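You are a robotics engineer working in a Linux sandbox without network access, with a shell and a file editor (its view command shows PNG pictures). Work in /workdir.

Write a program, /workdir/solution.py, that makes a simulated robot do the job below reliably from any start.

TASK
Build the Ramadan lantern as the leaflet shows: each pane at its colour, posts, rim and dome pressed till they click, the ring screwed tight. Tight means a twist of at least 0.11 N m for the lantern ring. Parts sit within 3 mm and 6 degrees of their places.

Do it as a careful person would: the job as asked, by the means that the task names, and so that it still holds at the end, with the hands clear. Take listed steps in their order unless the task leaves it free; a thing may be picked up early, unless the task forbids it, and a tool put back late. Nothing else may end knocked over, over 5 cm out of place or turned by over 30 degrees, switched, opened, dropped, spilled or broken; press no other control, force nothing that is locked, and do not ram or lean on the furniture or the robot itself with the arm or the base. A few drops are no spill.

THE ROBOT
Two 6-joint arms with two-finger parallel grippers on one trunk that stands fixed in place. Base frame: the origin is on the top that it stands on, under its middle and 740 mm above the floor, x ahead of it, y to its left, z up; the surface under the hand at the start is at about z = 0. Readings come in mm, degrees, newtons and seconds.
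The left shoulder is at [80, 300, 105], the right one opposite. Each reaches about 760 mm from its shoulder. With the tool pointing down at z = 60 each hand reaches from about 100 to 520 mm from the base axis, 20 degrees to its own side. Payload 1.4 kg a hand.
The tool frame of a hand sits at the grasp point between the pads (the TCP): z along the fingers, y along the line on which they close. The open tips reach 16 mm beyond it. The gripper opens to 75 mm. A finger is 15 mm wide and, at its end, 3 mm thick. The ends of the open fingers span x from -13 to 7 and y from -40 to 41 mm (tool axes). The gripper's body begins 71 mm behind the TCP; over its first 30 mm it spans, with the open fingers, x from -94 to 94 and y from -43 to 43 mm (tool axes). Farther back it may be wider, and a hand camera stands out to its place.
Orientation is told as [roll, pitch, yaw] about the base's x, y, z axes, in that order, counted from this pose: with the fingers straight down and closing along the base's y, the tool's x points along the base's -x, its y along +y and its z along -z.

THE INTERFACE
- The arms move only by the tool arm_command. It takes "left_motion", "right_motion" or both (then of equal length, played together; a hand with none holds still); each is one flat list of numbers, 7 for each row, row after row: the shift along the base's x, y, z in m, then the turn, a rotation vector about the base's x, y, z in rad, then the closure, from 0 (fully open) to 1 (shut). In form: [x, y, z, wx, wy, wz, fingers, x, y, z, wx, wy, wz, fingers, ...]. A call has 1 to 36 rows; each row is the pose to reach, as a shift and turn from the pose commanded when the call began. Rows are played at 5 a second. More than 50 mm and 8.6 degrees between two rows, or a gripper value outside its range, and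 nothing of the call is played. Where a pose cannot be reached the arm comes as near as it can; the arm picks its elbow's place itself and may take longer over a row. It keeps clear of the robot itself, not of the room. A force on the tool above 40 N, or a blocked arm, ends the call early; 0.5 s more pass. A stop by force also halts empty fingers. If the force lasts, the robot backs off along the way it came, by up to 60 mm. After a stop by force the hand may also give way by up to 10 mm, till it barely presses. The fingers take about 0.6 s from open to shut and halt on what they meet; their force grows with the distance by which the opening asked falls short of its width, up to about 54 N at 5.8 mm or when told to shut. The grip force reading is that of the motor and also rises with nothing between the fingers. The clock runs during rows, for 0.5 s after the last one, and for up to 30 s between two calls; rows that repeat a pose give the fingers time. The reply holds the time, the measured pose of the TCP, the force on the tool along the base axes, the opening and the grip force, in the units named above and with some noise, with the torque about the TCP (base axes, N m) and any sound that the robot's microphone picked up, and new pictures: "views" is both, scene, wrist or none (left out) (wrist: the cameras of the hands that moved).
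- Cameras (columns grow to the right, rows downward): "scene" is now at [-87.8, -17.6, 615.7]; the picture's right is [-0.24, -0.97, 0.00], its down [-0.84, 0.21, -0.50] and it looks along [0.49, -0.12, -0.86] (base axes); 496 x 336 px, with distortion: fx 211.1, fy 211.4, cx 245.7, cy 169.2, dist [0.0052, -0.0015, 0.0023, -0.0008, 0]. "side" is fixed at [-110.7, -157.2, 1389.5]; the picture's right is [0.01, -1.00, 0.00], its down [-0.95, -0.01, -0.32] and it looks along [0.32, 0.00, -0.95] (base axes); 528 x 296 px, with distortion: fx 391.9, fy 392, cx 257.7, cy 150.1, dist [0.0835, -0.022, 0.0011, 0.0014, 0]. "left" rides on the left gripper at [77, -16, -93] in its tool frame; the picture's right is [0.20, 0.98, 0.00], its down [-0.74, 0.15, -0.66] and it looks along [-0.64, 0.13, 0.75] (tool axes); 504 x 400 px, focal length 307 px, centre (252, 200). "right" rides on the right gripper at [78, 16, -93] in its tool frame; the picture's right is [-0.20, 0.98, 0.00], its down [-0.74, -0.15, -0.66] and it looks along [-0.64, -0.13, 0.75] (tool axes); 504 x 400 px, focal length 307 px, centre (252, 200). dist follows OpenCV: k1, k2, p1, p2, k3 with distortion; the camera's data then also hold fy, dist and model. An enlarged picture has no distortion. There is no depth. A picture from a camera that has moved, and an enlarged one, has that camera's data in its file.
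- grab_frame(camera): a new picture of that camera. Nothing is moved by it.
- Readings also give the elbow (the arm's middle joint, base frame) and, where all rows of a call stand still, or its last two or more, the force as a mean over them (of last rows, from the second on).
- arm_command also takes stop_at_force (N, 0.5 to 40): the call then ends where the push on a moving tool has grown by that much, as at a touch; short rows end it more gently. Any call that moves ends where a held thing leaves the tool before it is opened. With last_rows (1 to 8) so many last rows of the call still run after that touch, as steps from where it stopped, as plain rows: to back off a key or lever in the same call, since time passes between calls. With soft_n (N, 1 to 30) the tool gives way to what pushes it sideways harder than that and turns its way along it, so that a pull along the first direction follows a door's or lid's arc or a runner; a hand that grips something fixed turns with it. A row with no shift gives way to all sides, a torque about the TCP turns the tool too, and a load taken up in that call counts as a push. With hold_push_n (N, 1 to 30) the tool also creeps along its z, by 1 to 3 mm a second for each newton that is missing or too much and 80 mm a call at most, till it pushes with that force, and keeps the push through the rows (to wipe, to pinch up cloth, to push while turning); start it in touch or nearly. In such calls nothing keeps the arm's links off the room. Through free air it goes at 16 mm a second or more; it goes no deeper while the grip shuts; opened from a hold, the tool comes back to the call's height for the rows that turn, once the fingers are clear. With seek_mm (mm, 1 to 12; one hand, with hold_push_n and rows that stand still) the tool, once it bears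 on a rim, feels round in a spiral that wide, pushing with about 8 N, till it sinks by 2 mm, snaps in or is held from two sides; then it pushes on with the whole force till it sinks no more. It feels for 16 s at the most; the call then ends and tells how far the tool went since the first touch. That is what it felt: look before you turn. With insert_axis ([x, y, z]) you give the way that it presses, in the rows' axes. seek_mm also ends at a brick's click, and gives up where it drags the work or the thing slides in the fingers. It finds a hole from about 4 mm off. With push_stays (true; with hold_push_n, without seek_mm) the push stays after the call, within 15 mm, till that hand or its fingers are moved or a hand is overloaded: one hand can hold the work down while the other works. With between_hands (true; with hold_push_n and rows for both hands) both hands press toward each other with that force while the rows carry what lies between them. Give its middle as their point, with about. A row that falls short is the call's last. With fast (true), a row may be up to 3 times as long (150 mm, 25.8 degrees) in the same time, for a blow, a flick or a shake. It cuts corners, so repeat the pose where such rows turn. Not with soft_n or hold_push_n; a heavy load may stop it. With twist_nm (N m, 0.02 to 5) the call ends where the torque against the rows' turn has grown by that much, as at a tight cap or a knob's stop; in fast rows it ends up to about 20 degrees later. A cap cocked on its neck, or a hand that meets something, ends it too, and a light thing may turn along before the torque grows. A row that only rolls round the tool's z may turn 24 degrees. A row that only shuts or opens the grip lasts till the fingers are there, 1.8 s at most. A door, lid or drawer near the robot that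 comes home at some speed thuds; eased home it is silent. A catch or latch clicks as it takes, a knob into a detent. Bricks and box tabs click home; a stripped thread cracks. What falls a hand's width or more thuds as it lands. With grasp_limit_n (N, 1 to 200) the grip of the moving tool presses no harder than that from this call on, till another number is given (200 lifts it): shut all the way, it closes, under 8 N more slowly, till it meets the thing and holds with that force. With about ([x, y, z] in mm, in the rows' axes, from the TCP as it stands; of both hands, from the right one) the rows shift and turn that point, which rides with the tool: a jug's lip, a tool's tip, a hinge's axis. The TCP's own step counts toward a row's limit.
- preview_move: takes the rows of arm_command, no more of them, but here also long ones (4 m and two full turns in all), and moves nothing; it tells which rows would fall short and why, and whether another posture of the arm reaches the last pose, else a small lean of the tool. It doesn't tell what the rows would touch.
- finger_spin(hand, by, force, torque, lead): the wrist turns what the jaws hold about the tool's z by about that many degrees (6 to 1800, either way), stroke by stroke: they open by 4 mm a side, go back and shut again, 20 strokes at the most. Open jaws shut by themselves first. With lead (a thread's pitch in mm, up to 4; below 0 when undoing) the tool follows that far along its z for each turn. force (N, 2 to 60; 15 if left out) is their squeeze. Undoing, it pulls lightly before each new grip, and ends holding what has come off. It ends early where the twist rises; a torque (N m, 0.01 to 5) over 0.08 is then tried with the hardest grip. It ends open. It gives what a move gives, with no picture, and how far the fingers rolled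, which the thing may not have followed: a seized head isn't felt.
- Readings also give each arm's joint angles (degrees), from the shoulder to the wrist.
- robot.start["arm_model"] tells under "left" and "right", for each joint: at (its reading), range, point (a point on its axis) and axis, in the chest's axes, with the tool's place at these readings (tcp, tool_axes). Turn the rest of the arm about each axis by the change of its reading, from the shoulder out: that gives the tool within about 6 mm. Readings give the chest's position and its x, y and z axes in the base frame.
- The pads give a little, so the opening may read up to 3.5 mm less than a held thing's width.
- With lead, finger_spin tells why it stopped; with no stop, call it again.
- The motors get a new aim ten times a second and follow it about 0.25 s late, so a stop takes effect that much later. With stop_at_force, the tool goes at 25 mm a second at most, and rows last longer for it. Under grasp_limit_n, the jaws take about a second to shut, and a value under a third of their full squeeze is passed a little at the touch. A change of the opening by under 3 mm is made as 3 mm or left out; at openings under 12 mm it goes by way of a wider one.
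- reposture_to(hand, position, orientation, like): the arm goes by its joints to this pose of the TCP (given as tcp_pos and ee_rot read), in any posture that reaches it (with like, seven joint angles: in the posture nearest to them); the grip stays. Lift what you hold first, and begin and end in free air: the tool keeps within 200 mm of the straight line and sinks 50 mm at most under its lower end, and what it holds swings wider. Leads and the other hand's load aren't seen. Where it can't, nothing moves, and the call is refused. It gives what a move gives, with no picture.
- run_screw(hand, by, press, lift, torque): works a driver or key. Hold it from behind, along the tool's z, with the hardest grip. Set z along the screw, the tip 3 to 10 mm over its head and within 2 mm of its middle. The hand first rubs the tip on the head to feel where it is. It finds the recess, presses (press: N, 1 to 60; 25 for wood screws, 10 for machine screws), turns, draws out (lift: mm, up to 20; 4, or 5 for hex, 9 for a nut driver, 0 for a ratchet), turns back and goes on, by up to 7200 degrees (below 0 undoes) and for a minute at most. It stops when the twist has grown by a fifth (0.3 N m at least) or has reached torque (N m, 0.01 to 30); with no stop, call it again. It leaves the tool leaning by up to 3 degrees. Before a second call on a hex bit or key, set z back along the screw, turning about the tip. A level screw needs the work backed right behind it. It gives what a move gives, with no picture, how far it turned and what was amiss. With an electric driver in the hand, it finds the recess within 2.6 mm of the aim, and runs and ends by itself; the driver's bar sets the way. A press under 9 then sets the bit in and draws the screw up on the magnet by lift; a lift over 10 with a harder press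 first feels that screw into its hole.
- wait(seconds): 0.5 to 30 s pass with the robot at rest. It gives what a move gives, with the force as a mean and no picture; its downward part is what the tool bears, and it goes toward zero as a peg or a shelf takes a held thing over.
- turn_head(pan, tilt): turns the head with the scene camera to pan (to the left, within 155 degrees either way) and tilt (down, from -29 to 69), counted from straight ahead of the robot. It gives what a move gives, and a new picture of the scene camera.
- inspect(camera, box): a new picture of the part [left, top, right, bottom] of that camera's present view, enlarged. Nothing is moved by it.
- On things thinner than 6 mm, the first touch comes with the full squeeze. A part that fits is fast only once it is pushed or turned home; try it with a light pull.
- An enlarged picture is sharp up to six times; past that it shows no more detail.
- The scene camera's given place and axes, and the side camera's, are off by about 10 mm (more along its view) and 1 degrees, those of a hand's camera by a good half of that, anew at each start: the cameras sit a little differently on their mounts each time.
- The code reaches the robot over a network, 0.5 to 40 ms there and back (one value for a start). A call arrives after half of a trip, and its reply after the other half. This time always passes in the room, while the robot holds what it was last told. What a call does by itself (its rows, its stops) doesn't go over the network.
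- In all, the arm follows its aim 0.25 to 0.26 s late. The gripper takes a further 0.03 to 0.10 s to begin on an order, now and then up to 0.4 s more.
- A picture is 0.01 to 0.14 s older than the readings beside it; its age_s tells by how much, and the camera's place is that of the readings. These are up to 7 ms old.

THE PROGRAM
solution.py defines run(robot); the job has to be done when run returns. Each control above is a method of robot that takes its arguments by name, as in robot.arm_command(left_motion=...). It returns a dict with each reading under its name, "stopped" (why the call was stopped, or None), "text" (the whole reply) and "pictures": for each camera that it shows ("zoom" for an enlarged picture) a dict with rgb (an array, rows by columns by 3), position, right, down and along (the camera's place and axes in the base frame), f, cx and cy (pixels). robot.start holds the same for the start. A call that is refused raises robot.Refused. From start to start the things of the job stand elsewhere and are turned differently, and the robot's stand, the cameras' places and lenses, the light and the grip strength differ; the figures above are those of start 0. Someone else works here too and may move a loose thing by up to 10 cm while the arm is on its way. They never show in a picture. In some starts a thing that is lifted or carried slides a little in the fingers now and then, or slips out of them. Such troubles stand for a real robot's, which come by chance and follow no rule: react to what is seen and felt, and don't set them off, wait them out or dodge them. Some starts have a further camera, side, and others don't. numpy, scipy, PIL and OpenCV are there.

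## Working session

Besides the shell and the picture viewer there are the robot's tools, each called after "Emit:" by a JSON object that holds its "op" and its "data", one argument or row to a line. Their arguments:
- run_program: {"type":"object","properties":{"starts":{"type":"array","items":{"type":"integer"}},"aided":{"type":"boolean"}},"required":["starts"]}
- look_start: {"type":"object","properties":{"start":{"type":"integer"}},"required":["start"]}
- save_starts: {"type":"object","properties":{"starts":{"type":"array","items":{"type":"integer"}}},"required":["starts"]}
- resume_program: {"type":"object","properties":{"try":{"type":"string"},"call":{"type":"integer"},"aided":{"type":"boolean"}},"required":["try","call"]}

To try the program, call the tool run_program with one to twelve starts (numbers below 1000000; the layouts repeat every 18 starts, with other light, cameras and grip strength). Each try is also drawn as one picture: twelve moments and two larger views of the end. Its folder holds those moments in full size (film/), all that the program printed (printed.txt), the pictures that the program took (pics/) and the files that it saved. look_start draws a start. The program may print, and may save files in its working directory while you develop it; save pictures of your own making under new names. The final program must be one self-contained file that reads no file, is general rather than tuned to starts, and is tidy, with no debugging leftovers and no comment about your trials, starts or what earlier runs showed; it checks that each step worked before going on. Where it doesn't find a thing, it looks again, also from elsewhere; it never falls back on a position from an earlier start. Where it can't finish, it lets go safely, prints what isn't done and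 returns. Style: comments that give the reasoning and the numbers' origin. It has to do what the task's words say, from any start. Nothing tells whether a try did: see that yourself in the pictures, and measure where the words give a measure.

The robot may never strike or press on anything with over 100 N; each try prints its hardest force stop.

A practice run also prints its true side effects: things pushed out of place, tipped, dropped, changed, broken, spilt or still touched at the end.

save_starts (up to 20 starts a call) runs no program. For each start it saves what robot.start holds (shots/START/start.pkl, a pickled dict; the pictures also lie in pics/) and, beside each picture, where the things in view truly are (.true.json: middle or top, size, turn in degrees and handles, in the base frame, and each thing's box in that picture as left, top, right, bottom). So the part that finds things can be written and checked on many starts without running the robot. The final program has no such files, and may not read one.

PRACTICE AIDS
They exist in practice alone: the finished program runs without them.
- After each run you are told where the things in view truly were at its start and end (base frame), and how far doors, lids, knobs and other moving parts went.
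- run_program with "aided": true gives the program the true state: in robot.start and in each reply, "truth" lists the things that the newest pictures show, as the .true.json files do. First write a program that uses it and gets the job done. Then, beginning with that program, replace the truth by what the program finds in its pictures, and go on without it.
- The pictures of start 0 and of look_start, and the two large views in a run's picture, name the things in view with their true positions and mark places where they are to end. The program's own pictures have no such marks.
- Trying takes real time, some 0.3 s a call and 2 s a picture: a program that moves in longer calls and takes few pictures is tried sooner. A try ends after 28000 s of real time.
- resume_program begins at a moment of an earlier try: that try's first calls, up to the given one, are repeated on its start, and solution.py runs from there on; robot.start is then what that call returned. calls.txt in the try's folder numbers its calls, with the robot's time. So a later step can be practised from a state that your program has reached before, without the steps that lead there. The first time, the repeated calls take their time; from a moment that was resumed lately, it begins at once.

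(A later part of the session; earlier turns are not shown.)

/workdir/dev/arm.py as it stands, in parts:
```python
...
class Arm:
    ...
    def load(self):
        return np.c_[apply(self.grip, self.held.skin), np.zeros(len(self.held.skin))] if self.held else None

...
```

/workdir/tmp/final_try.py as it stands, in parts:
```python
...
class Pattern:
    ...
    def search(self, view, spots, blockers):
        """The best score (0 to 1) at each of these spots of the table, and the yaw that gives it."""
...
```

```bash
cd /workdir; echo 1013; grep -v "wall\|candidate" runs/043_start1013/log.txt | head -42 | cut -c1-190
```

```text
1013
c2 ===== survey_room base 0 3.90 
c15 see scene leaflet [429.4 -452.2 -1.1 -0.5 0.1 1.3] [-2.2 -2.7 -1.1 -0.5 0.1 -0.7] 0.96 202 #1@15
c16 see scene base [277.9 -162.1 -1.4 -0.4 -0.1 -55.4] [2.8 0.3 -1.4 -0.4 -0.1 -1.4] 0.99 336 #2@16
c17 calib scene base [277.7 -162 -1.1 -0.5 -0 -55.4] 0.98 282 [282.1 -158.8 -55.4] #3@17
c17 route 22.00 100 2 3 
c20 calib left base [282.4 -121 -38.6 3.1 12.9 -53.9] 0.38 114 [282.1 -158.8 -55.4] #4@20
c22 calib left base [281.5 -167.9 -52.2 -1.7 2.9 -54.4] 0.22 70 [282.1 -158.8 -55.4] #5@22
c24 calib left base [308.6 -161.1 -50.8 1.9 4.4 -53.8] 0.26 78 [282.1 -158.8 -55.4] #6@24
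c26 calib left base [293.4 -136.8 -39.8 10.2 8.2 -47.9] 0.28 81 [282.1 -158.8 -55.4] #7@26
c26 route 22.00 100 3 3 
c28 calib left base [263.9 -134.2 -35.4 5.1 7.1 -53.9] 0.33 104 [282.1 -158.8 -55.4] #8@28
c28 route 22.00 100 2 3 
c30 calib left base [280.9 -111.2 -17 3.1 16.5 -55.2] 0.40 130 [282.1 -158.8 -55.4] #9@30
c32 calib left base [309.3 -126.3 -24.7 7.6 4.6 -51.6] 0.38 121 [282.1 -158.8 -55.4] #10@32
c32 route 22.00 100 2 3 
c34 calib left base [291.1 -129.8 -32.2 8.9 11.1 -51.6] 0.30 79 [282.1 -158.8 -55.4] #11@34
c34 TROUBLE base the left hand cannot be calibrated calibrate_arm:1222 < calibrate:1233 < survey_room:2451 < guarded:2597 
c34 ===== survey_room base 1 54.60 
c37 see right base [270.3 -161.9 -2.5 -0.8 0.5 -56.9] [-4.2 -11.4 -2.5 -0.8 0.5 -1.6] 0.98 373 #12@37
c49 see scene leaflet [433.8 -449 -0.6 -0.3 -0.2 1.3] [-5.7 1 -0.6 -0.3 -0.2 -1.1] 0.98 211 #13@49
c50 see scene base [282.3 -158.8 -0.2 -0.1 -0 64.6] [0.3 2 -0.2 -0.1 -0 0.1] 0.99 337 #14@50
c51 calib scene base [282.1 -158.7 0 -0 -0 -115.4] 0.98 282 [282.2 -158.7 -115.4] #15@51
c54 calib left base [277.3 -128.3 -44.4 -9 9.1 -115.4] 0.35 105 [282.2 -158.7 -115.4] #16@54
c56 calib left base [281.8 -142.5 -22.7 -4.7 3.6 -114.2] 0.20 68 [282.2 -158.7 -115.4] #17@56
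c58 calib left base [282 -133.5 -43.5 -3.7 10.8 -111.6] 0.28 86 [282.2 -158.7 -115.4] #18@58
c60 calib left base [290.9 -141.9 -44.6 -3.4 13.2 -113.9] 0.27 76 [282.2 -158.7 -115.4] #19@60
c60 route 22.00 100 2 3 
c62 calib left base [264.3 -131.2 -30.7 -2.3 11.5 -115.4] 0.30 94 [282.2 -158.7 -115.4] #20@62
c62 route 22.00 100 2 3 
c64 calib left base [281.7 -118.3 -21.3 -13.3 10.7 -117.2] 0.39 125 [282.2 -158.7 -115.4] #21@64
c66 calib left base [294 -113.6 -12.7 -1.4 5.6 -114.] 0.93 298 [283.5 -154.3 -115.1] #22@66
c66 route 22.00 100 5 3 
c68 calib left base [285.4 -156.9 3.8 0.6 -0.4 -115.2] 0.92 318 [287.8 -155.3 -115.7] #23@68
c68 TROUBLE base the left hand cannot be calibrated calibrate_arm:1222 < calibrate:1233 < survey_room:2451 < guarded:2597 
c68 ===== survey_room base 2 111.20 
c71 see right base [270 -161.6 -2.6 -0.9 -0.5 -116.9] [13.4 -13.3 -2.6 -0.9 -0.5 -1.3] 0.97 370 #24@71
c83 see scene leaflet [438.1 -446.3 -0.7 -0.2 -0.3 1.] [-1.6 -4.6 -0.7 -0.2 -0.3 -1.3] 0.94 201 #25@83
c84 see scene base [288 -155.4 -0.3 -0.1 -0.1 64.3] [0.54 0.22 -0.29 -0.06 -0.05 0.03] 0.99 336 #26@84
c85 calib scene base [287.8 -155.4 -0 0 0 -115.7] 0.98 282 [282.1 -158.8 -115.4] #27@85
c88 calib left base [277.6 -126.9 -43.4 -9.7 9.1 -115.9] 0.35 107 [282.1 -158.8 -115.4] #28@88
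c90 calib left base [277.8 -171.3 -55.8 -2.8 0.6 -113.9] 0.23 71 [282.1 -158.8 -115.4] #29@90
c92 calib left base [294.1 -146.6 -37.8 -7.2 10.4 -115.3] 0.20 62 [282.1 -158.8 -115.4] #30@92
```

```bash
cd /workdir && echo 1010; awk '/===== set_part ring 0/{f=1} f' runs/043_start1010/log.txt | grep -v "far\|lantern\|^c[0-9]*    *#" | head -70 | cut -c1-190
```

```text
1010
c780 ===== set_part ring 0 1132.90 
c781 see scene base [186.8 8.7 -0.1 0.4 0.1 55.4] [-0.6 2.4 -1.1 0.2 0.2 -0.5] 0.76 259 #355@781
c782 see scene ring [269.9 -565.7 13.3 -102 0 15.6] [0 0 0 -0 -0 0.] 0.00 0 #356@782
c782 route 22.00 100 3 3 
c784 see right ring [266 -560.9 17.1 -102.3 0.9 15.] [-2.6 -4.9 4.7 -0.3 0.5 1.] 0.94 268 #357@784
c786 see right ring [267.3 -561.4 17.8 -102.6 1.1 15.1] [1.12 -0.56 -0.96 -0.22 -0.17 0.17] 0.95 271 #358@786
c786 grasp ring right [0 -10.6 2.7 0 -78 -90.] [-53.4 24.4 97.2 58.3 -1.2 -21.5] 
c788 see right ring [266.2 -562.7 16.1 -102.6 1.1 15.1] [-1.36 1.95 -0.59 -0.01 0.01 0.06] 0.96 262 #359@788
c790 see right ring [266.6 -562.4 15.4 -102.4 1.3 15.3] [0.52 0.63 0.3 0.14 -0.23 0.1] 0.98 287 #360@790
c792 at grasp [-0.26 -0.03 -0.19 0.07 0.15 -0.04] 
c793 closed 21.00 59.00 
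c794 lifted 21.00 
c800 see right ring [213.2 -515.1 17.3 -101.8 -0.1 89.9] [-0.1 -4.1 -0.2 0.2 0.2 -0.1] 0.99 266 #361@800
c802 see right ring [212.7 -514.8 18.3 -102 -0.5 90.3] [0.3 -1.01 0.32 -0.22 -0.33 -0.47] 0.97 268 #362@802
c802 grasp ring right [-0 -12.5 8.5 -90 90 0.] [-73.5 -5.2 135.3 47 11.7 -106.6] 
c804 see right ring [214.9 -516.4 18.3 -101.2 -1.6 90.5] [-1.6 0.4 -2.2 0.8 -0 -1.1] 0.89 286 #363@804
c806 see right ring [215.3 -516.5 16 -101.1 -2.5 90.4] [-0.2 2.3 0 0.1 0.3 -0.9] 0.93 346 #364@806
c808 at grasp [0.47 -0.37 0.3 0.18 -0.39 -0.37] 
c809 closed 21.00 59.70 
c810 lifted 21.00 
c810 range 290.00 90.00 
c810 route 22.00 100 1 3 
c812 watch 0 17 [0.58 0.04 -0.81] 1.53 0.67 
c815 held 0 [-0.37 -0.51 1.48] [0.36 -0.44 0.67] 0.77 195 rel [8.1 1.5 235.4 0.9 0.4 -29.8] 
c815 held 3 [-0.21 -0.48 1.11] [0.2 -3.1 0.8] 0.78 197 rel [7.9 1.3 235.2 0.5 0.6 -29.6] 
c815 held -3 [-0.58 -0.56 1.83] [0.5 2.3 0.5] 0.75 190 rel [8.4 1.8 235.6 1.2 0.2 -30.] 
c815 held 6 [-0.14 -0.48 0.84] [0.2 -5.7 0.9] 0.79 196 rel [7.8 1 235.1 0.2 0.7 -29.6] 
c819 held 0 [-0.29 -0.01 -0.12] [0.08 0.26 -0.] 0.72 168 rel [-1.9 0.5 225.3 -0.2 0.1 -30.4] 
c819 held 3 [-0.19 0.02 -0.42] [0.1 -2.3 -0.] 0.75 171 rel [-2 0.2 225.2 -0.6 0.2 -30.4] 
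c819 held -3 [-0.51 0.11 0.31] [0.1 2.5 -0.] 0.69 166 rel [-1.8 0.9 225.5 0.6 0.1 -30.4] 
c819 held 6 [-0.23 -0.03 -0.92] [0 -4.6 -0.1] 0.73 166 rel [-2.1 -0.2 225.2 -1.2 0.1 -30.4] 
c819 held -6 [-0.45 0.14 0.76] [0.1 4.6 0.] 0.66 164 rel [-1.6 1.4 225.6 1.4 0.2 -30.4] 
c821 hover 2.58 [-0.71 1.08 -1.52 0.04 0.75 0.1] 
c826 held 0 [0.77 -0.13 -0.42] [0.18 -0.35 0.1] 0.55 128 rel [-0.3 -0.9 221.7 0.4 -0.7 -30.5] 
c826 held 3 [0.29 -0.06 -1.1] [0.1 -1.64 0.04] 0.54 117 rel [-0.8 -1.7 222.1 -1.3 -0.8 -30.4] 
c826 held -3 [1.3 -0.19 0.46] [0.16 0.75 0.09] 0.52 125 rel [0.2 -0.1 221.4 2.3 -0.7 -30.4] 
c826 held 6 [-0.23 0.05 -1.79] [0 -2.8 -0.] 0.47 101 rel [-1.5 -2.5 222.4 -3.1 -0.8 -30.3] 
c826 held -6 [1.6 -0.06 1.21] [0.2 2.2 0.] 0.48 119 rel [0.5 0.7 221.2 3.9 -0.7 -30.4] 
c826 on stud [0.2 -0.9 6.8 0.4 -0.7 -0.5] [0.4 2.9 3.8] 
c830 turned [-0.5 -6.5 8.6 -2 -1.3 -80.4] 
c835 held 0 [0.29 -0.08 -0.42] [0.11 -0.33 0.02] 0.47 156 rel [-1.7 -1 221.4 -2.3 -3.3 -105.3] 
c835 held 3 [0.31 0.02 -1.04] [0.04 -1.6 -0.] 0.45 149 rel [-2.7 -0.6 221.2 -4 -3.3 -105.2] 
c835 held -3 [0.38 0.01 0.73] [0.1 0.32 0.02] 0.42 136 rel [-0.1 -1.3 221.6 0 -3.3 -105.3] 
c835 held 6 [0.22 -0.03 -1.59] [0 -2.4 0.] 0.45 147 rel [-3.6 -0.4 221.1 -6.2 -3.3 -105.2] 
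c835 held -6 [0.52 -0.03 1.37] [0.1 1.97 0.05] 0.40 126 rel [0.7 -1.5 221.5 1.4 -3.3 -105.3] 
c835 pulled 0.21 [-1 -1.7 6.5 -4.1 -1.3 -75.3] [2.8 3.4 -5.6] 
c841 held 0 [3.8 0.5 -0.9] [-0.8 4.6 -17.2] 0.40 102 rel [2.2 4.1 220.8 -0.4 3.1 -125.8] 
c841 held 20 [2.6 -0.9 -1.3] [1 2.8 -2.9] 0.20 52 rel [2.2 5.2 220.4 1.1 1.2 -91.5] 
c841 held -20 [2.9 1.3 -0.8] [-1.9 4 -3.7] 0.40 115 rel [2.2 4.8 220.9 -0.9 2.8 -132.3] 
c841 held 40 [1.52 -0.93 -0.06] [0.8 1.8 11.6] 0.26 75 rel [2.7 6.1 221.6 0.2 0.3 -57.1] 
c841 held -40 [1.67 1.45 -0.26] [-1.5 2.5 4.9] 0.36 94 rel [2.3 5.7 221.4 -0 1.7 -143.7] 
c841 held 60 [0.72 -1.14 -1.57] [1.29 1.05 -0.44] 0.22 62 rel [2.6 6.5 220.1 0.3 -0.2 -49.1] 
c841 held -60 [0.36 0.86 -0.26] [-1.3 0.4 9.8] 0.23 66 rel [2.8 6.9 221.4 0.3 0 -158.8] 
c841 held 80 [-0.02 -0.06 -1.45] [0.2 -0.2 -9.3] 0.24 59 rel [3 7.7 220.2 -1 -1.3 -37.9] 
c841 held -80 [-0.11 -0.72 -1.88] [0.8 -0.1 7.3] 0.13 21 rel [3.2 8.5 219.7 2.4 -0 178.7] 
c841 LEFT ring [-5.2 0.9 -0.5 -0.2 2.9 -26.9] 0.40 115 
c841 TROUBLE ring the ring is not seen in its place confirm:1877 < leave:1882 < set_ring:2290 < set_part:2478 < guarded:2597 
c841 ===== set_part ring 1 1239.70 
c842 see scene base [187.8 -7 1.7 0.4 0.1 42.1] [-6.3 0.1 0.3 -1 0.7 -12.7] 0.84 232 #378@842
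c843 route 22.00 100 3 3 
c853 see scene ring [355.5 -19.2 11.2 -101.8 -0.2 -84.2] [1.4 2.3 -0.3 0.2 -1.4 -0.5] 0.30 60 #379@853
c853 candidate ring 0.33 0.30 60 
c854 see scene ring [126.8 -16.5 16.4 -101.9 -0.1 -149.1] [-0.5 -3 -0.4 0.1 4.4 0.8] 0.35 40 #380@854
c854 candidate ring 0.30 0.35 40 
c855 see scene ring [342.2 -8.5 15 -102 0 -142.7] [-1.9 -1.6 -0.3 -0 2.5 0.5] 0.12 19 #381@855
c855 candidate ring 0.29 0.12 19 
c858 see left ring [126.1 -104 14.6 -101.6 -0.1 157.8] [-4.7 -0.9 -2 0.4 9.6 1.9] 0.35 29 #382@858
c858 candidate ring 0.37 0.35 29 
c859 see left ring [129.2 -215.4 16.2 -101.7 -0.1 -161.1] [-2 -3.3 1.6 0.3 4.8 0.9] 0.50 19 #383@859
c859 candidate ring 0.30 0.50 19 
```

```bash
cd /workdir && R=runs/043_start1013; python3 tmp/m.py tmp/a.jpg 3 0.75 $R/v004.jpg $R/v005.jpg $R/v008.jpg $R/v022.jpg runs/043_start1010/v378.jpg runs/043_start1010/v375.jpg; cat tmp/m.py | head -12
```

```text
import sys, cv2, numpy as np
# usage: m.py out cols scale files...
out=sys.argv[1]; cols=int(sys.argv[2]); sc=float(sys.argv[3]); fs=sys.argv[4:]
ims=[cv2.imread(f) for f in fs]
ims=[cv2.resize(i,None,fx=sc,fy=sc,interpolation=cv2.INTER_CUBIC if sc>1 else cv2.INTER_AREA) for i in ims]
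H=max(i.shape[0] for i in ims); W=max(i.shape[1] for i in ims)
rows=(len(ims)+cols-1)//cols
M=np.zeros((rows*H,cols*W,3),np.uint8)
for k,(i,f) in enumerate(zip(ims,fs)):
    cv2.putText(i,f.split('/')[-1][:-4],(3,14),0,0.45,(0,255,255),1)
    M[k//cols*H:k//cols*H+i.shape[0],k%cols*W:k%cols*W+i.shape[1]]=i
cv2.imwrite(out,M)
```

View /workdir/tmp/a.jpg

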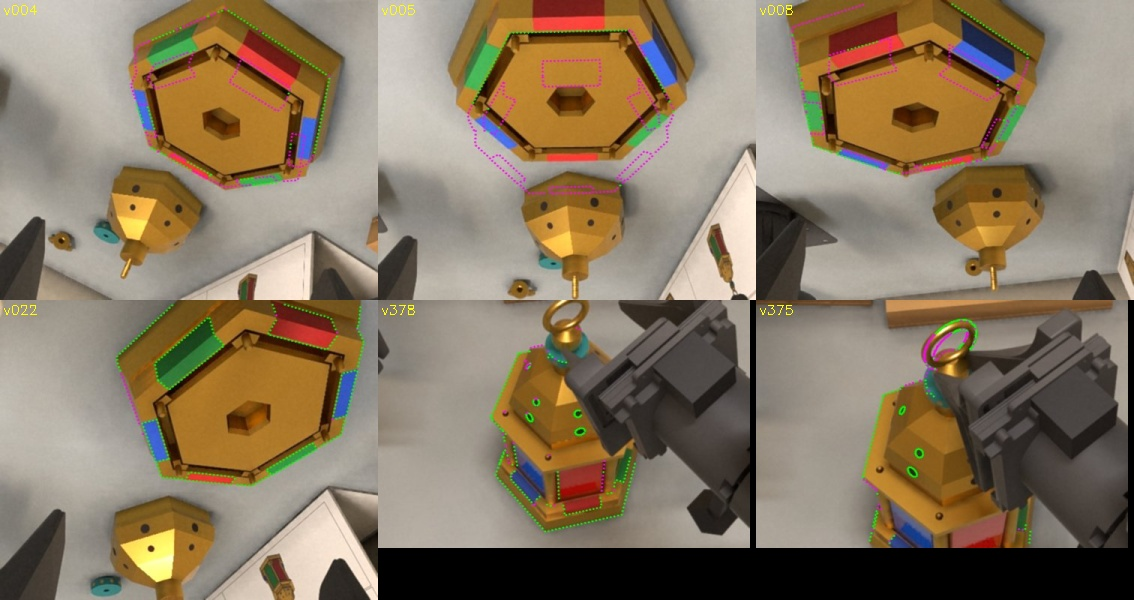

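```bash
cd /workdir && R=runs/043_start1010; grep -E "^c8(1[3-9]|2|3|4[0-2])" $R/log.txt | grep -v "held" | cut -c1-150 | head -50; awk '$1>=810 && $1<=845' $R/joints.txt | cut -d' ' -f1,8-13,15; sed -n 830,842p $R/calls.txt | cut -c1-120
```

```text
c83 calib right dome [265.5 -383.8 -1.7 -0.8 0.5 -43.] 0.83 261 [269 -384.3 -43.1] #31@83
c83 calibrated [8.1 13.1 1.7 -0.1 -0.9 0.6] [1.4 -0.9 0.5 1.1 -0.9 2.4] [0.29 -0.46 -0.92 -1.41 1.26 -1.07] 
c83 ===== survey_table base 0 165.60 
c813 lantern [1.6 -2.1 -0.9] [0.28 0.15 0.07] 0.85 94 3.35 
c814   far scene [0.05 -0.8 -0.49] 0.83 221 
c815   far left [-2.2 -1.8 -2.2] 0.91 213 
c815    #365@813
c815    #366@814
c815    #367@815
c817 lantern [3.5 -3.3 0.8] [0.1 -0.43 0.73] 0.93 136 1.89 
c818   far scene [-0.14 -1.08 -1.07] 0.78 216 
c819   far left [-2 -1.7 -2.2] 0.91 230 
c819    #368@817
c819    #369@818
c819    #370@819
c821 hover 2.58 [-0.71 1.08 -1.52 0.04 0.75 0.1] 
c824 lantern [2.4 -3.2 -0.4] [0.14 -0.25 0.87] 0.89 139 1.41 
c825   far scene [-0.57 -1.18 -0.94] 0.84 234 
c826   far left [-2.4 -1.8 -2.4] 0.88 224 
c826    #371@824
c826    #372@825
c826    #373@826
c826 on stud [0.2 -0.9 6.8 0.4 -0.7 -0.5] [0.4 2.9 3.8] 
c830 turned [-0.5 -6.5 8.6 -2 -1.3 -80.4] 
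c833 lantern [-3.4 -8.2 1.8] [-0.1 -0.8 -3.2] 0.88 130 2.12 
c834   far scene [-2.5 -4.1 -0.3] 0.73 103 
c835   far left [-2.8 -7 -0.9] 0.81 204 
c835    #374@833
c835    #375@834
c835    #376@835
c835 pulled 0.21 [-1 -1.7 6.5 -4.1 -1.3 -75.3] [2.8 3.4 -5.6] 
c839 lantern [-6.2 -10.2 1.5] [1.37 -0.82 -0.03] 0.96 46 5.40 
c840   far scene [-6.4 -8.3 0.4] 0.24 42 
c841   far left [-1.5 -6.2 -2.] 0.23 57 
c841    #377@839
c841 LEFT ring [-5.2 0.9 -0.5 -0.2 2.9 -26.9] 0.40 115 
c841 TROUBLE ring the ring is not seen in its place confirm:1877 < leave:1882 < set_ring:2290 < set_part:2478 < guarded:2597 
c841 ===== set_part ring 1 1239.70 
c842 see scene base [187.8 -7 1.7 0.4 0.1 42.1] [-6.3 0.1 0.3 -1 0.7 -12.7] 0.84 232 #378@842
810 -73.1 -5.6 128.8 56.0 11.7 -107.4 21.0
811 -12.7 -14.4 132.9 8.6 55.3 -43.4 21.0
812 35.8 -15.3 136.2 -32.6 80.7 -1.2 20.9
816 34.9 -17.8 138.2 -26.2 80.9 4.4 20.9
820 34.7 -18.0 137.4 -26.3 81.2 4.0 20.9
821 35.2 -17.4 138.4 -28.9 81.1 2.2 20.9
822 34.8 -17.1 138.8 -28.2 81.2 4.9 20.8
823 34.9 -17.0 139.3 -30.2 81.2 3.4 20.8
827 40.8 -32.9 147.2 -22.2 56.0 3.5 20.7
828 56.1 -45.5 151.4 -15.0 20.5 2.5 20.7
829 78.3 -45.2 151.0 -14.6 -22.5 1.8 20.7
830 93.8 -32.8 146.4 -20.8 -57.7 0.2 20.6
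831 93.8 -33.1 145.7 -18.6 -57.5 0.0 20.6
832 94.2 -34.3 145.3 -16.3 -57.2 -0.0 20.6
836 94.5 -35.3 145.3 -13.8 -58.3 -0.2 20.7
837 94.9 -35.3 144.8 -12.5 -58.4 2.2 50.7
838 100.2 -38.8 137.3 2.4 -63.2 3.5 50.7
843 100.2 -38.8 137.1 2.5 -63.2 3.4 50.7
844 -4.7 -23.3 62.7 83.0 3.4 2.4 50.7
830 1226.0 s arm_command
831 1227.7 s arm_command
832 1229.2 s arm_command
833 1229.3 s inspect
834 1229.5 s inspect
835 1229.8 s inspect
836 1236.0 s arm_command
837 1237.1 s arm_command
838 1239.7 s arm_command
839 1239.7 s inspect
840 1239.8 s inspect
841 1240.1 s inspect
842 1242.3 s inspect
```

```bash
cd /workdir && for d in runs/04[23]_start*; do echo "$(basename $d) $(grep 'grasp ring' $d/log.txt | tail -n 1 | cut -d' ' -f4-) | $(grep -E '^c[0-9]+ range [0-9]' $d/log.txt | cut -d' ' -f3- | tr '\n' ';') $(grep ' turned ' $d/log.txt | cut -d' ' -f3- | tr '\n' ';') $(grep 'LEFT ring' $d/log.txt | head -1| cut -d' ' -f4-)"; done | cut -c1-250
```

```text
042_start73 right [-0 -12.5 8.5 -90 90 0.] [-44.1 -5.8 136.3 45.3 11.4 -105.4]  | 225.00 90.00 ;  [-0.7 0.2 -0.9 -0.4 -1.6 7.2] 0.18 93 
042_start76 right [-0 -12.5 8.5 -90 90 0.] [5.9 -17.2 145.4 55.4 -11.9 74.5]  | 402.50 95.00 ; [-2.5 1.1 9.8 0.2 -0.2 -79.5] ; [-0.42 0.03 -0.23 -0.06 0.09 -1.01] 0.70 489 
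042_start77 right [-0 -12.5 8.5 -90 90 0.] [-60.2 18 110 63.9 1.8 -0.]  | 90.00 110.00 ;  [0.07 0.17 0.15 0.36 -0.28 -0.31] 0.72 373 
042_start79 right [-0 -10.9 12.6 180 70 -90.] [-13.9 12 130.6 69 -7 10.3]  | 352.50 95.00 ; [-0.5 -0.2 8.4 0.5 0.3 -80.2] ; [0.1 0.1 -0.4 -0.4 -0.5 3.3] 0.79 472 
042_start80 right [-0 -12.5 8.5 -90 90 0.] [-40.1 5.3 125.6 60.3 -4.9 20.3]  | 45.00 90.00 ; [-0.7 0 8.3 -0.1 0.2 -79.9] ; [-0.1 0 -0.3 0.5 -0.1 -4.3] 0.69 469 
042_start82 right [-0 -12.5 8.5 -90 90 0.] [-48.6 20.6 106.5 64.4 2.9 -20.]  | 285.00 90.00 ; [-1.3 0 8.1 0.8 0.4 -80.] ; [0.19 -0.34 -0.45 0.33 0.16 0.34] 0.79 542 
042_start83 right [-0 -12.5 8.5 -90 90 0.] [-51.5 -4.6 134.9 52.1 10.7 -77.7]  | 105.00 100.00 ; [0 0.7 7.5 0.6 0.4 -80.] ; [0.3 0.3 -0.8 -0.2 0.1 -3.3] 0.74 331 
042_start85 left [-0 -12.5 8.5 -90 90 0.] [-71.2 -16.5 144.2 52.5 11.8 -78.7]  | 290.00 30.00 ; [-0.3 -1.1 7.2 -0.2 0.5 -29.6] ; [-0.11 0.56 -0.14 0.83 -0.2 -0.55] 0.70 469 
042_start86 right [-0 -10.9 12.6 180 70 -90.] [-8.4 -3.5 146.1 23.3 -29.5 117.]  | 402.50 115.00 ; [3.2 0.8 9.8 0.3 -0.4 -80.6] ; [-0.2 -0 -0.2 0.7 -0.1 2.8] 0.71 289 
042_start87 right [-0 -12.5 8.5 -90 90 0.] [-27.8 20.1 107.4 64.3 -2.4 9.4]  | 50.00 90.00 ; [0.2 1 14 0.9 0.5 -80.] ; [0.4 0.6 -0.4 0.7 0.2 9.] 0.78 365 
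042_start88 right [-0 -12.5 8.5 -90 90 0.] [-60.6 17.9 109.8 64 2 -1.1]  | 330.00 100.00 ; [-1 3 8.4 0.4 0.1 -79.2] ; [0.3 -0.2 -0.1 0.3 0.2 2.3] 0.77 359 
042_start89 right [-0 -12.5 8.5 -90 90 0.] [-49.8 -5.5 136.1 46.3 11.7 -99.1]  | 90.00 100.00 ; [1.8 0.8 9.8 0.9 0.5 -80.3] ; [-0.1 0.2 0.1 0.6 -0.1 -5.] 0.67 359 
043_start1008 right [-0 -12.5 8.5 -90 90 0.] [-17.5 13.3 116.4 45 -11.4 116.1]  | 225.00 90.00 ; [-0.9 0.3 8.7 0.4 0.4 -79.9] ; [0.4 0.2 -0.2 -0.1 0.4 -3.8] 0.76 518 
043_start1009 right [-0 -12.5 8.5 -90 90 0.] [-43.9 -5.8 136.4 45.9 11.5 -106.5]  | 107.50 85.00 ; [0.5 -1 7.4 -0 -0 -80.4] ; [-0.21 0.24 -0.4 0.65 -0.16 0.34] 0.74 365 
043_start1010 right [-0 -12.5 8.5 -90 90 0.] [-73.5 -5.2 135.3 47 11.7 -106.6]  | 290.00 90.00 ; [-0.5 -6.5 8.6 -2 -1.3 -80.4] ; [-5.2 0.9 -0.5 -0.2 2.9 -26.9] 0.40 115 
043_start1011 right [-0 -12.5 8.5 -90 90 0.] [-10.4 11.2 118.6 60.6 4.4 -14.5]  | 395.00 100.00 ; [-2.7 3.6 10.2 -0.4 -0.1 -78.5] ;[-1.6 1.8 10.7 0.5 0.5 -79.3] ;[-0.1 -0.8 7.7 1 0.9 -80.1] ; [-0 0.3 -0.1 0.1 0.4 -13.9] 0.78 574 
043_start1013  |   
043_start1014  |   
043_start1017 right [-0 -12.5 8.5 -90 90 0.] [-45.2 0.7 129.9 60.6 -2.2 6.8]  | 152.50 95.00 ; [-0.6 0.8 8.3 0.2 -0.1 -78.6] ; [0.11 0.01 -0.51 0.23 -0.45 -1.85] 0.71 409 
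043_start1019 right [-0 -12.5 8.5 -90 90 0.] [-51.7 -5.4 135.5 52 10.9 -77.3]  | 95.00 100.00 ;95.00 100.00 ;97.50 95.00 ;97.50 95.00 ;97.50 95.00 ; [-8.1 -12.5 5 -11.8 -9 -78.8] ;[-9.9 -9.5 5.8 -10.6 -8.3 -78.4] ;[-10.6 1.7 14.2 -5.9 -5.6 -76.7] ; 
043_start1020 right [-0 -12.5 8.5 -90 90 0.] [-42.7 1.5 129.7 49.4 12 -85.8]  | 290.00 90.00 ; [-6.3 1.3 11 -4.5 -4.4 -77.9] ;[-6.3 1 11.2 -4.3 -4.3 -78.4] ;[-1.7 -6.9 7.9 -3.2 -2.3 -81.] ; [-11 -6.1 -1.3 -1.1 0.4 -52.9] 0.20 57 
043_start1021 left [-0 -12.5 8.5 -90 90 0.] [-71 -17.4 144.8 52.7 12.3 -78.6]  | 52.50 25.00 ; [2.8 1.9 8.4 -0.2 0.2 -25.5] ; [0.05 0.89 0.09 1.84 0.23 -1.5] 0.68 489 
043_start1022 right [-0 -10.9 12.6 180 70 -90.] [-8.5 -4.2 146.8 23.3 -29.6 117.]  | 342.50 115.00 ; [1.5 0.6 7.4 0.4 -0.1 -80.4] ; [0.17 -0.2 -0.24 0.53 0.14 -1.86] 0.82 267 
043_start1023 left [-0 -12.5 8.5 -90 90 0.] [-43.3 -19.1 146.2 53 12.4 -76.7]  | 172.50 25.00 ; [0.2 -1.3 6.2 -0.1 -0.1 -25.] ; [0.3 -0.4 0.8 0.1 0.4 6.3] 0.85 335 
```

```bash
cd /workdir && echo 1019; awk '/===== set_part ring 0/{f=1} f' runs/043_start1019/log.txt | grep -v "held\|^c[0-9]*    *#" | sed -n '12,200p' | grep -v "end \|stroke" | cut -c1-150 | head -60
```

```text
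1019
c853 range 95.00 100.00 
c853 route 22.00 100 1 3 
c855 watch 0 50 [0.6 0.06 -0.8] 1.55 1.00 
c856 lantern [-2.8 0.6 0.4] [-0.04 0.08 -0.47] 0.84 108 2.74 
c857   far scene [0.1 -0.7 -0.88] 0.88 200 
c859 lantern [-1.52 1.1 1.35] [-0.29 0.15 -0.29] 0.79 117 2.86 
c860   far scene [-0.44 -0.34 -1.54] 0.85 217 
c862 hover 4.01 [1.51 0.15 0.39 0.13 0.51 -0.41] 
c863 lantern [-1.44 1.2 1.4] [-0.13 -0 -0.17] 0.60 80 3.59 
c864   far scene [-0.03 -0.38 -1.38] 0.81 205 
c866 hover 1.33 [0.1 0.46 0.88 -0.12 0.33 -0.11] 
c869 lantern [-1.25 0.92 1.82] [-0.08 -0.08 1.11] 0.58 81 3.17 
c870   far scene [-0.1 -0.19 -1.43] 0.86 221 
c870 on stud [-1.2 -3.7 10.8 0.5 0 -1.3] [1.1 -0.5 3.2] 
c874 turned [-8.1 -12.5 5 -11.8 -9 -78.8] 
c877 lantern [3.3 1.3 3.1] [0.06 -0.74 -1.76] 0.81 145 2.24 
c878   far scene [0.62 -0.69 -0.45] 0.74 51 
c878 pulled 12.05 [-18.7 -27.4 17.4 -28.2 -27 -71.] [1 0.4 -1.3] 
c882 lantern [0.59 1.45 0.68] [-0.33 0.01 -0.16] 0.61 81 4.05 
c883   far scene [-0.09 -0.23 -1.36] 0.84 212 
c884 hover 5.10 [-0.19 0.07 0.38 -0.12 0.46 -0.16] 
c885 lantern [-0.81 1.15 0.83] [-0.2 0.1 0.08] 0.65 97 3.50 
c886   far scene [0.34 -0.16 -1.37] 0.84 211 
c888 hover 3.19 [0.3 0 -2.3 -0.3 0.9 -0.1] 
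c889 lantern [-1.82 0.61 1.5] [-0.08 -0.04 -0.02] 0.57 84 2.29 
c890   far scene [-0.11 -0.44 -1.42] 0.83 204 
c892 hover 2.22 [0.3 -0.2 -0.78 -0.48 0.35 0.04] 
c895 lantern [-1.45 0.36 1.] [-0.11 -0.03 0.02] 0.56 80 2.80 
c896   far scene [0.22 -0.33 -1.39] 0.87 214 
c896 on stud [-1.1 -0.4 10 1.1 -1 0.] [-0.4 3.7 2.3] 
c900 turned [-9.9 -9.5 5.8 -10.6 -8.3 -78.4] 
c903 lantern [3 6.2 3.] [1.4 -1.2 -4.] 0.62 105 2.74 
c904   far scene [1.47 0.01 -0.49] 0.62 37 
c904 pulled 12.65 [-24.7 -25.8 17.5 -25.3 -23.8 -69.3] [0.6 0.7 -0.7] 
c908 lantern [-1 -0.1 2.3] [-0.19 -0.14 -0.3] 0.62 81 3.72 
c909   far scene [0.97 0.13 -1.54] 0.84 211 
c911 hover 3.01 [-0.5 -0.6 -2.4 -0.5 0.9 -0.1] 
c912 lantern [-1.89 0.75 1.41] [-0.14 0.13 0.13] 0.73 120 2.63 
c913   far scene [1.24 -0.26 -1.3] 0.82 206 
c915 hover 3.90 [-0.4 0.1 -2.1 -0.3 0.5 0.3] 
c916 lantern [-1.71 0.23 1.9] [-0.22 0.15 0.47] 0.73 120 2.46 
c917   far scene [1.02 -0.14 -1.28] 0.82 204 
c919 hover 2.56 [0.21 -0.46 -0.31 -0.46 0.25 0.01] 
c922 lantern [-1.08 0.16 1.5] [-0.15 0.03 -0.07] 0.61 89 1.94 
c923   far scene [0.93 -0.25 -1.44] 0.84 207 
c923 on stud [0.2 0.1 6.9 1 -0.3 -0.9] [0.7 -0.1 3.3] 
c926   TEXT ['heard: pop'] 
c927 turned [-10.6 1.7 14.2 -5.9 -5.6 -76.7] 
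c930 lantern [-0.01 -0 -0.02] [0 -0 0.] 0.00 0 17.99 
c931   far scene [3.6 2.1 -0.2] 0.50 6 
c931 TROUBLE ring the lantern is not where it was measure:1728 < measure:2591 < set_ring:2284 < set_part:2478 < guarded:2597 
c931 ===== set_part ring 1 1389.30 
c934 see scene base [234.2 24.6 1.4 -0.1 0 -118.2] [0 0 0 0 0 -0.] 0.00 0 #408@934
c934 range 95.00 100.00 
c934 route 22.00 100 3 3 
c936   TEXT ['heard: thud'] 
c936 watch 0 46 [0.6 0.06 -0.8] 1.60 0.75 
c937 lantern [0.08 -0.73 -0.86] [0.1 0.01 -0.01] 0.14 11 9.34 
c938   far scene [0.9 4.6 0.9] 0.25 59 
c938 ===== set_part ring 2 1403.20 
```

```bash
cd /workdir && R=runs/043_start1019; awk '$1>=866 && $1<=880 || $1>=920 && $1<=930' $R/joints.txt | cut -d' ' -f1,8-13,15; grep -E "^c(870|878|923|931) +#" $R/log.txt; R=runs/043_start1020; grep -E "turned|on stud" $R/log.txt | cut -c1-80;  c=$(grep -m1 turned $R/log.txt | cut -d' ' -f1 | tr -d c); awk -v c=$c '$1>=c-8 && $1<=c' $R/joints.txt | cut -d' ' -f1,8-13,15
```

```text
866 33.4 -12.3 137.2 -39.2 72.5 -5.0 21.1
867 33.1 -12.1 138.7 -42.7 72.9 -6.0 21.1
868 33.5 -12.2 138.3 -41.1 72.9 -5.1 21.1
871 40.5 -27.9 143.8 -24.6 47.4 3.0 20.9
872 56.5 -37.3 146.8 -17.5 12.1 5.2 20.9
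873 75.5 -34.2 145.3 -18.7 -26.4 6.8 20.9
874 87.9 -22.3 140.8 -24.3 -59.8 9.4 20.9
875 89.3 -23.3 138.0 -15.1 -60.4 16.5 20.9
876 90.6 -23.4 133.1 -4.5 -61.4 22.9 20.9
879 92.2 -23.2 127.7 8.7 -62.2 28.0 20.9
880 93.4 -21.3 120.2 23.4 -62.5 31.3 20.9
920 34.1 -13.7 134.5 -26.7 72.5 4.3 20.9
921 34.3 -13.7 135.5 -28.0 71.4 3.7 20.9
924 41.9 -28.0 141.4 -18.0 43.9 5.0 20.9
925 57.5 -36.1 144.3 -13.4 8.6 2.7 21.1
926 76.6 -33.6 143.0 -14.8 -29.1 3.4 21.1
927 88.7 -22.1 137.2 -19.1 -59.2 2.3 21.1
928 90.8 -22.2 134.5 -13.4 -57.5 7.0 21.1
929 92.9 -22.0 130.1 -5.3 -57.6 12.5 21.1
c870    #386@869
c870    #387@870
c878    #388@877
c878    #389@878
c923    #405@922
c923    #406@923
c931    #407@930
c834 on stud [-2.8 -1 10.6 0.6 -1.2 0.3] [-0.1 -0.2 6.1] 
c838 turned [-6.3 1.3 11 -4.5 -4.4 -77.9] 
c861 on stud [5.8 9.3 10 -2.4 0.8 -0.1] [1.5 0.7 2.6] 
c876 on stud [-1.2 -1.6 10.7 0.2 -0.9 0.2] [0 -1.1 5.8] 
c880 turned [-6.3 1 11.2 -4.3 -4.3 -78.4] 
c903 on stud [5.7 8.4 10 -2.2 0.6 -0.1] [0.8 -0.2 4.2] 
c918 on stud [0.4 -0.8 7.6 -0.4 -0.6 -0.5] [0.3 2.7 5.4] 
c922 turned [-1.7 -6.9 7.9 -3.2 -2.3 -81.] 
830 36.2 -19.3 141.7 -34.8 77.7 -1.9 21.1
831 36.4 -18.7 143.0 -39.8 77.8 -3.9 21.1
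832 36.5 -18.9 143.4 -40.6 77.5 -4.2 21.1
835 43.8 -36.1 149.2 -23.7 51.1 1.8 21.1
836 62.2 -46.8 151.9 -15.2 13.2 3.3 21.1
837 84.7 -42.9 150.5 -16.6 -28.9 4.5 21.1
838 97.8 -29.1 145.8 -26.4 -61.7 6.1 21.1
```

View /workdir/runs/043_start1019/film.png

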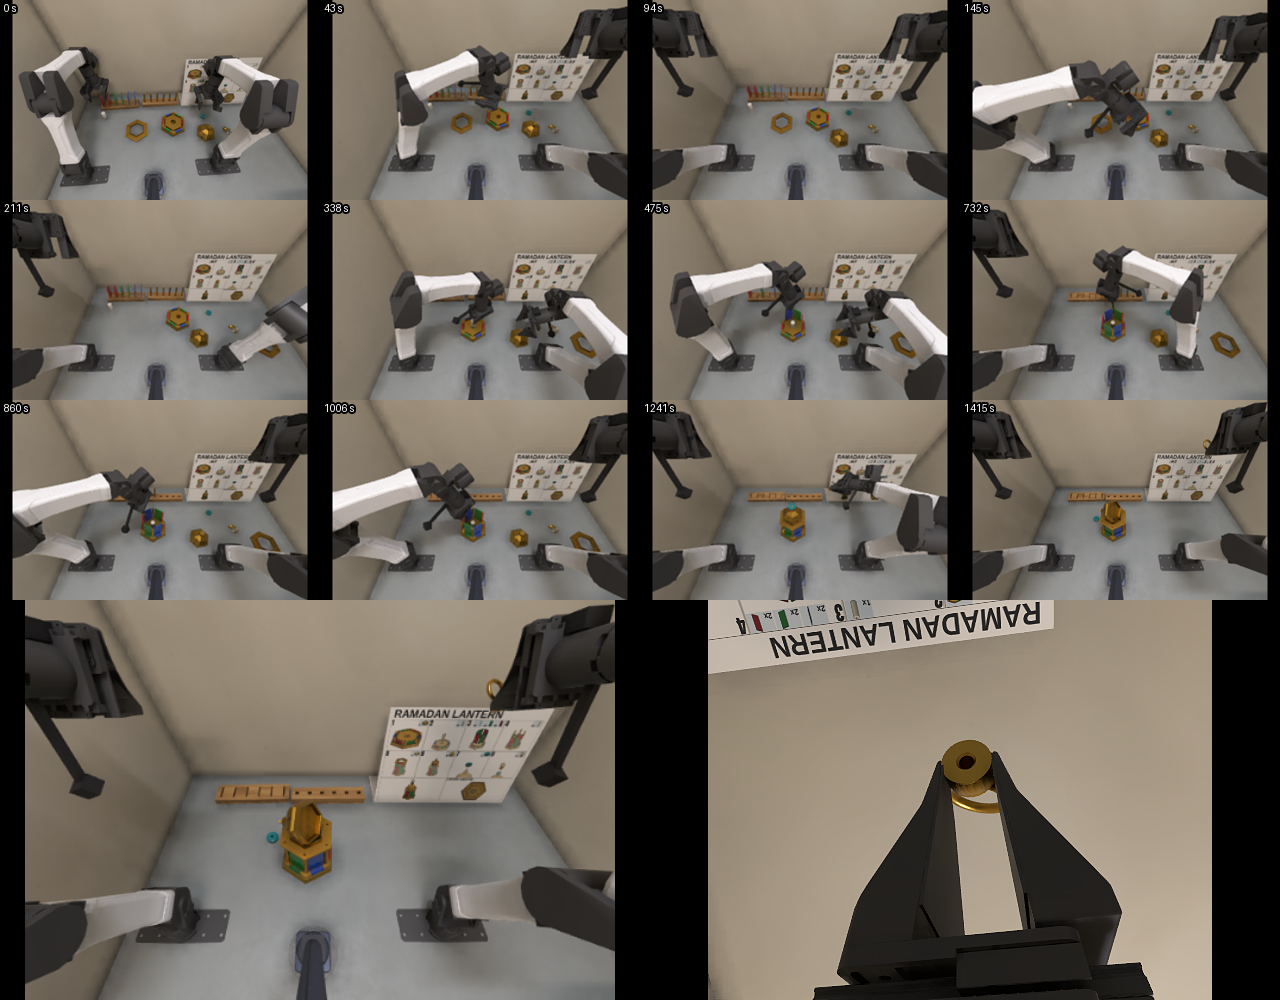

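```bash
cd /workdir && cat > tmp/sag.py <<'E'
import glob,pickle,re,sys,os,numpy as np
np.set_printoptions(precision=1,suppress=True,linewidth=200)
for d in sorted(glob.glob('/workdir/runs/04[23]_start*')):
    log=open(d+'/log.txt').read(); m=re.search(r'c(\d+) on stud.*\n(?:.*TEXT.*\n)?c\d+ turned (.*)',log)
    if not m: continue
    c=int(m[1]); f=[f for f in sorted(glob.glob(d+'/m*.pkl')) if int(os.path.basename(f)[1:5])<=c][-1]
    st=pickle.load(open(f,'rb')); h=os.path.basename(f).split('_')[1]; a=st['arms'][h]
    print(d[-4:],h,'sag',a['sag'],'q',a['q'].round(),m[2])
E
python3 tmp/sag.py
```

```text
rt76 right sag [-0.  -0.4  0.  -0.3  0.2 -0.1] q [ 35.  -6. 137. -48.  73.  -7.] [-2.5 1.1 9.8 0.2 -0.2 -79.5] 
rt79 right sag [-0.3 -0.   0.1  0.1  0.6  0.3] q [ 37. -13. 108.  56.  65.  58.] [-0.5 -0.2 8.4 0.5 0.3 -80.2] 
rt80 right sag [ 0.   0.1 -0.2 -0.1  0.2  0.4] q [ 35. -12. 141. -47.  77.  -8.] [-0.7 0 8.3 -0.1 0.2 -79.9] 
rt82 right sag [-0.1 -0.  -0.1 -0.8  0.1 -0.1] q [ 33. -24. 146. -37.  73.  -5.] [-1.3 0 8.1 0.8 0.4 -80.] 
rt83 right sag [-0.2  0.  -0.1 -0.8  0.4 -0.3] q [ 46.  10. 117. -41.  69.  -5.] [0 0.7 7.5 0.6 0.4 -80.] 
rt85 left sag [ 0.2  0.3 -0.  -2.  -0.7  0. ] q [-50. -39. 153. -26. -36.   3.] [-0.3 -1.1 7.2 -0.2 0.5 -29.6] 
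rt86 right sag [ 0.2  0.1 -0.4 -0.1 -0.1  0. ] q [ 44. -11. 109.  34.  61.  41.] [3.2 0.8 9.8 0.3 -0.4 -80.6] 
rt87 right sag [ 0.1  0.1  0.3 -0.1 -0.1 -0.5] q [ 36. -19. 131.  -0.  74.  21.] [0.2 1 14 0.9 0.5 -80.] 
rt88 right sag [ 0.1 -0.3 -0.6  0.1  0.   0.7] q [ 35. -15. 140. -37.  70.   1.] [-1 3 8.4 0.4 0.1 -79.2] 
rt89 right sag [-0.2  0.  -0.  -0.5  0.  -0.3] q [ 33. -14. 142. -42.  70.  -3.] [1.8 0.8 9.8 0.9 0.5 -80.3] 
1008 right sag [-0.1 -0.4 -0.4  0.7 -0.   0.3] q [ 35. -12. 142. -53.  78. -11.] [-0.9 0.3 8.7 0.4 0.4 -79.9] 
1009 right sag [ 0.1 -0.1 -0.2 -0.5 -0.2  0.4] q [ 36. -13. 137. -38.  78.   0.] [0.5 -1 7.4 -0 -0 -80.4] 
1010 right sag [-0.9 -0.4 -0.9  3.8 -0.1  5.3] q [ 34. -17. 139. -29.  80.   5.] [-0.5 -6.5 8.6 -2 -1.3 -80.4] 
1011 right sag [ 0.  -0.4 -0.2 -0.8  0.3 -0.1] q [ 33. -12. 139. -36.  70.  -1.] [-2.7 3.6 10.2 -0.4 -0.1 -78.5] 
1017 right sag [ 0.5 -0.4  0.3  0.1 -1.2  1.2] q [ 38. -12. 139. -43.  71.  -2.] [-0.6 0.8 8.3 0.2 -0.1 -78.6] 
1019 right sag [-1.5  3.2  2.5  0.6 -2.   3.6] q [ 32. -13. 139. -40.  73.  -6.] [-8.1 -12.5 5 -11.8 -9 -78.8] 
1020 right sag [-1.3  0.7 -0.1  2.4 -0.   4.7] q [ 37. -19. 143. -41.  75.  -1.] [-6.3 1.3 11 -4.5 -4.4 -77.9] 
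1021 left sag [-0.6 -1.8 -0.4  0.4  2.8 -4.2] q [-43. -35. 151. -27. -50.   2.] [2.8 1.9 8.4 -0.2 0.2 -25.5] 
1022 right sag [ 0.2 -0.2  0.1 -0.9  0.3 -0.2] q [ 43. -12. 111.  31.  61.  38.] [1.5 0.6 7.4 0.4 -0.1 -80.4] 
1023 left sag [-0.1 -0.1 -0.2 -1.  -0.1  0.2] q [-41. -39. 153. -29. -50.   2.] [0.2 -1.3 6.2 -0.1 -0.1 -25.] 
```

```bash
cd /workdir && cat > tmp/sag2.py <<'E'
import glob,pickle,re,sys,os,numpy as np
np.set_printoptions(precision=1,suppress=True,linewidth=200)
for d in sorted(glob.glob('/workdir/runs/04[23]_start*')):
    fs=sorted(glob.glob(d+'/[ms][01]*.pkl'),key=lambda f:os.path.basename(f)[1:5]); big={'left':0,'right':0}; out=[]
    for f in fs:
        st=pickle.load(open(f,'rb'))
        for h,a in st['arms'].items():
            b=np.abs(a['sag']).max()>2.2
            if b!=big[h]: out.append('%s%s%s'%(h[0],'+' if b else '-',os.path.basename(f)[1:5].lstrip('0'))+('(%.0f)'%np.abs(a['sag']).max() if b else '')); big[h]=b
    print(d[-4:],*out)
E
python3 tmp/sag2.py; grep -n TEXT runs/043_start1019/log.txt | grep -v "heard" | cut -c1-260
```

```text
rt73
rt76
rt77
rt79
rt80
rt82
rt83
rt85 l+971(2) l-980 l+1027(3) l-1032
rt86
rt87
rt88
rt89
1008
1009
1010 r+180(2) r-218 r+812(5)
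1011
1013
1014
1017 l+709(4)
1019 r+312(3) r-354 r+437(3) r-451 r+470(3) r-479 r+484(2) l+707(4)
1020 r+149(2) r-448 r+516(3) r-547 r+550(3) r-742 r+751(2) r-756 r+764(2) r-775 r+823(5)
1021 l+162(5) l-180 l+223(3) l-250 l+254(2) l-264 l+284(2) l-310 l+314(2) l-488 l+523(2) l-656 l+659(2) l-675 l+682(2) l-756 l+763(2) l-772 l+777(2)
1022
1023
123:c157   TEXT ["right hand out of reach, approached as far as the arm can: row 12 (row 12: the arm would meet the robot's body; short by 7.0 mm and 2.0 degrees)"] 
753:c626   TEXT ['stopped in row 7 (left hand): the force on the tool passed its limit at 40 N (the readings are from after the stop); the commanded pose is now the measured one'] 
1224:c951   TEXT ['right hand out of reach, approached as far as the arm can: row 20 (row 20: joint 4 at its end (1 is at the shoulder); short by 4.0 mm and 1.0 degrees)'] 
```

```bash
cd /workdir && for d in runs/04[23]_start*; do echo "$(basename $d | cut -c10-) $(grep -E ' on stud| turned | pulled ' $d/log.txt | sed -E 's/^c[0-9]+ on stud \[([^ ]+ [^ ]+ [^ ]+).*/| S(\1)/; s/^c[0-9]+ turned.*/T/; s/^c[0-9]+ pulled ([^ ]+) \[([^ ]+ [^ ]+ [^ ]+).*/P\1(\2)/' | tr '\n' ' ')"; done | cut -c1-240; python3 - <<'E'
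import glob,pickle,numpy as np
S=[]
for d in glob.glob('/workdir/runs/04[23]_start*'):
    if 'out of reach' in open(d+'/log.txt').read() or 'stopped in' in open(d+'/log.txt').read(): continue
    for f in glob.glob(d+'/m*.pkl')[::2]:
        S+=[a['free_sag'] for a in pickle.load(open(f,'rb'))['arms'].values()]
S=np.array(S); print(len(S),S.mean(0).round(2),S.std(0).round(2),np.percentile(np.abs(S),[90,99],axis=0).round(2))
E
grep -c "out of reach" runs/04[23]_start*/log.txt | grep -v ":0"; grep -h "out of reach" runs/04[23]_start*/log.txt | cut -c1-200
```

```text
73 | S(0.1 2.8 7.4) P3.95(3.8 0.9 13.6) | S(3.2 1.1 10.4) P8.48(6.3 2.3 19.8) | S(1.5 3.1 9.1) P-0.51(0.7 0.1 7.5) 
76 | S(0.3 -0.1 6.5) T P-1.29(-0.3 0.2 6.5) 
77 | S(0.3 -2 7) P0.73(0.3 -1.5 7.2) 
79 | S(2.6 2.2 10.1) P5.79(5.4 2.5 16.9) | S(2.9 1.2 10.3) P4.40(3.2 2.6 15.3) | S(0.1 1.4 7.3) T P-0.78(0.5 0.4 6.3) 
80 | S(0.3 0.2 6.7) T P0.30(-0.3 0 6.8) 
82 | S(-0.3 0.5 6.4) T P-1.23(-0.3 0.2 7) 
83 | S(0.4 -0 6.7) T P-0.47(-0.1 -0.3 5.5) 
85 | S(-3.5 2 9.9) P11.40(-1.7 2.3 21.9) | S(-0.2 0.6 7.1) T P0.11(-0.2 0.8 6.7) 
86 | S(0.7 -2.1 10.8) P4.46(2.6 -0 16.1) | S(2.6 -0.4 10.8) P2.54(3.6 1 13.7) | S(3.1 -3.4 11.2) P3.19(4.2 -0.2 14.6) | S(0.8 0.3 10.8) T P-0.46(-0.6 -0.6 6) 
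87 | S(1.2 -1 12.8) T P-0.39(-0.4 0.6 7.2) 
88 | S(0.4 1.3 6.4) T P0.02(0.5 0 6.5) 
89 | S(-1.2 -3.3 10.3) P8.90(-3.6 -6.1 21.6) | S(0.2 -0.5 7.1) T P-1.03(2.2 0.3 6.9) 
1008 | S(0.2 -1.2 6.4) T P0.76(0.6 -0.2 6) 
1009 | S(-0.1 0.2 7.8) T P-0.84(0.5 0.1 7) 
1010 | S(0.2 -0.9 6.8) T P0.21(-1 -1.7 6.5) 
1011 | S(-2.1 -1 9.6) T P8.30(-2.8 5.6 22.1) | S(-1.5 -2.1 9.7) T P11.17(-1.4 2.7 25.7) | S(0.7 -0.4 6.8) T P-1.01(-1.4 -0.7 5.8) 
1013 
1014 
1017 | S(0.4 -0.1 7) T P0.95(0.1 0 6.3) 
1019 | S(-1.2 -3.7 10.8) T P12.05(-18.7 -27.4 17.4) | S(-1.1 -0.4 10) T P12.65(-24.7 -25.8 17.5) | S(0.2 0.1 6.9) T 
1020 | S(-2.8 -1 10.6) T P6.50(-15.3 -0.6 17) | S(5.8 9.3 10) P9.75(5.9 8.8 21.3) | S(-1.2 -1.6 10.7) T P5.48(-14.6 -0.3 16) | S(5.7 8.4 10) P6.91(5.7 8.2 17) | S(0.4 -0.8 7.6) T P1.58(1.9 0.4 5.2) 
1021 | S(0.3 0.6 7.4) T P0.32(1.4 1.9 7.8) 
1022 | S(0.3 0.2 7.2) T P-0.26(0.6 -0.5 4.9) 
1023 | S(-1.1 -0.6 6.3) T P0.08(-0.5 0.2 6.6) 
82 [-0.08 -0.08 -0.15 -0.07  0.02  0.02] [0.2  0.25 0.33 0.33 0.23 0.33] [[0.34 0.48 0.42 0.4  0.32 0.69]
 [0.42 0.68 1.05 1.13 0.66 0.69]]
runs/043_start1010/log.txt:1
runs/043_start1019/log.txt:2
runs/043_start1020/log.txt:1
runs/043_start1021/log.txt:1
c159   TEXT ["right hand out of reach, approached as far as the arm can: row 21 (row 21: the arm would meet the robot's body; short by 4.0 mm and 0.0 degrees)"] 
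c157   TEXT ["right hand out of reach, approached as far as the arm can: row 12 (row 12: the arm would meet the robot's body; short by 7.0 mm and 2.0 degrees)"] 
c951   TEXT ['right hand out of reach, approached as far as the arm can: row 20 (row 20: joint 4 at its end (1 is at the shoulder); short by 4.0 mm and 1.0 degrees)'] 
c146   TEXT ["right hand out of reach, approached as far as the arm can: row 22 (row 22: the arm would meet the robot's body; short by 12.0 mm and 1.0 degrees)"] 
c151   TEXT ["left hand out of reach, approached as far as the arm can: row 22 (row 22: the arm would meet the robot's body; short by 5.0 mm and 6.0 degrees)"] 
```

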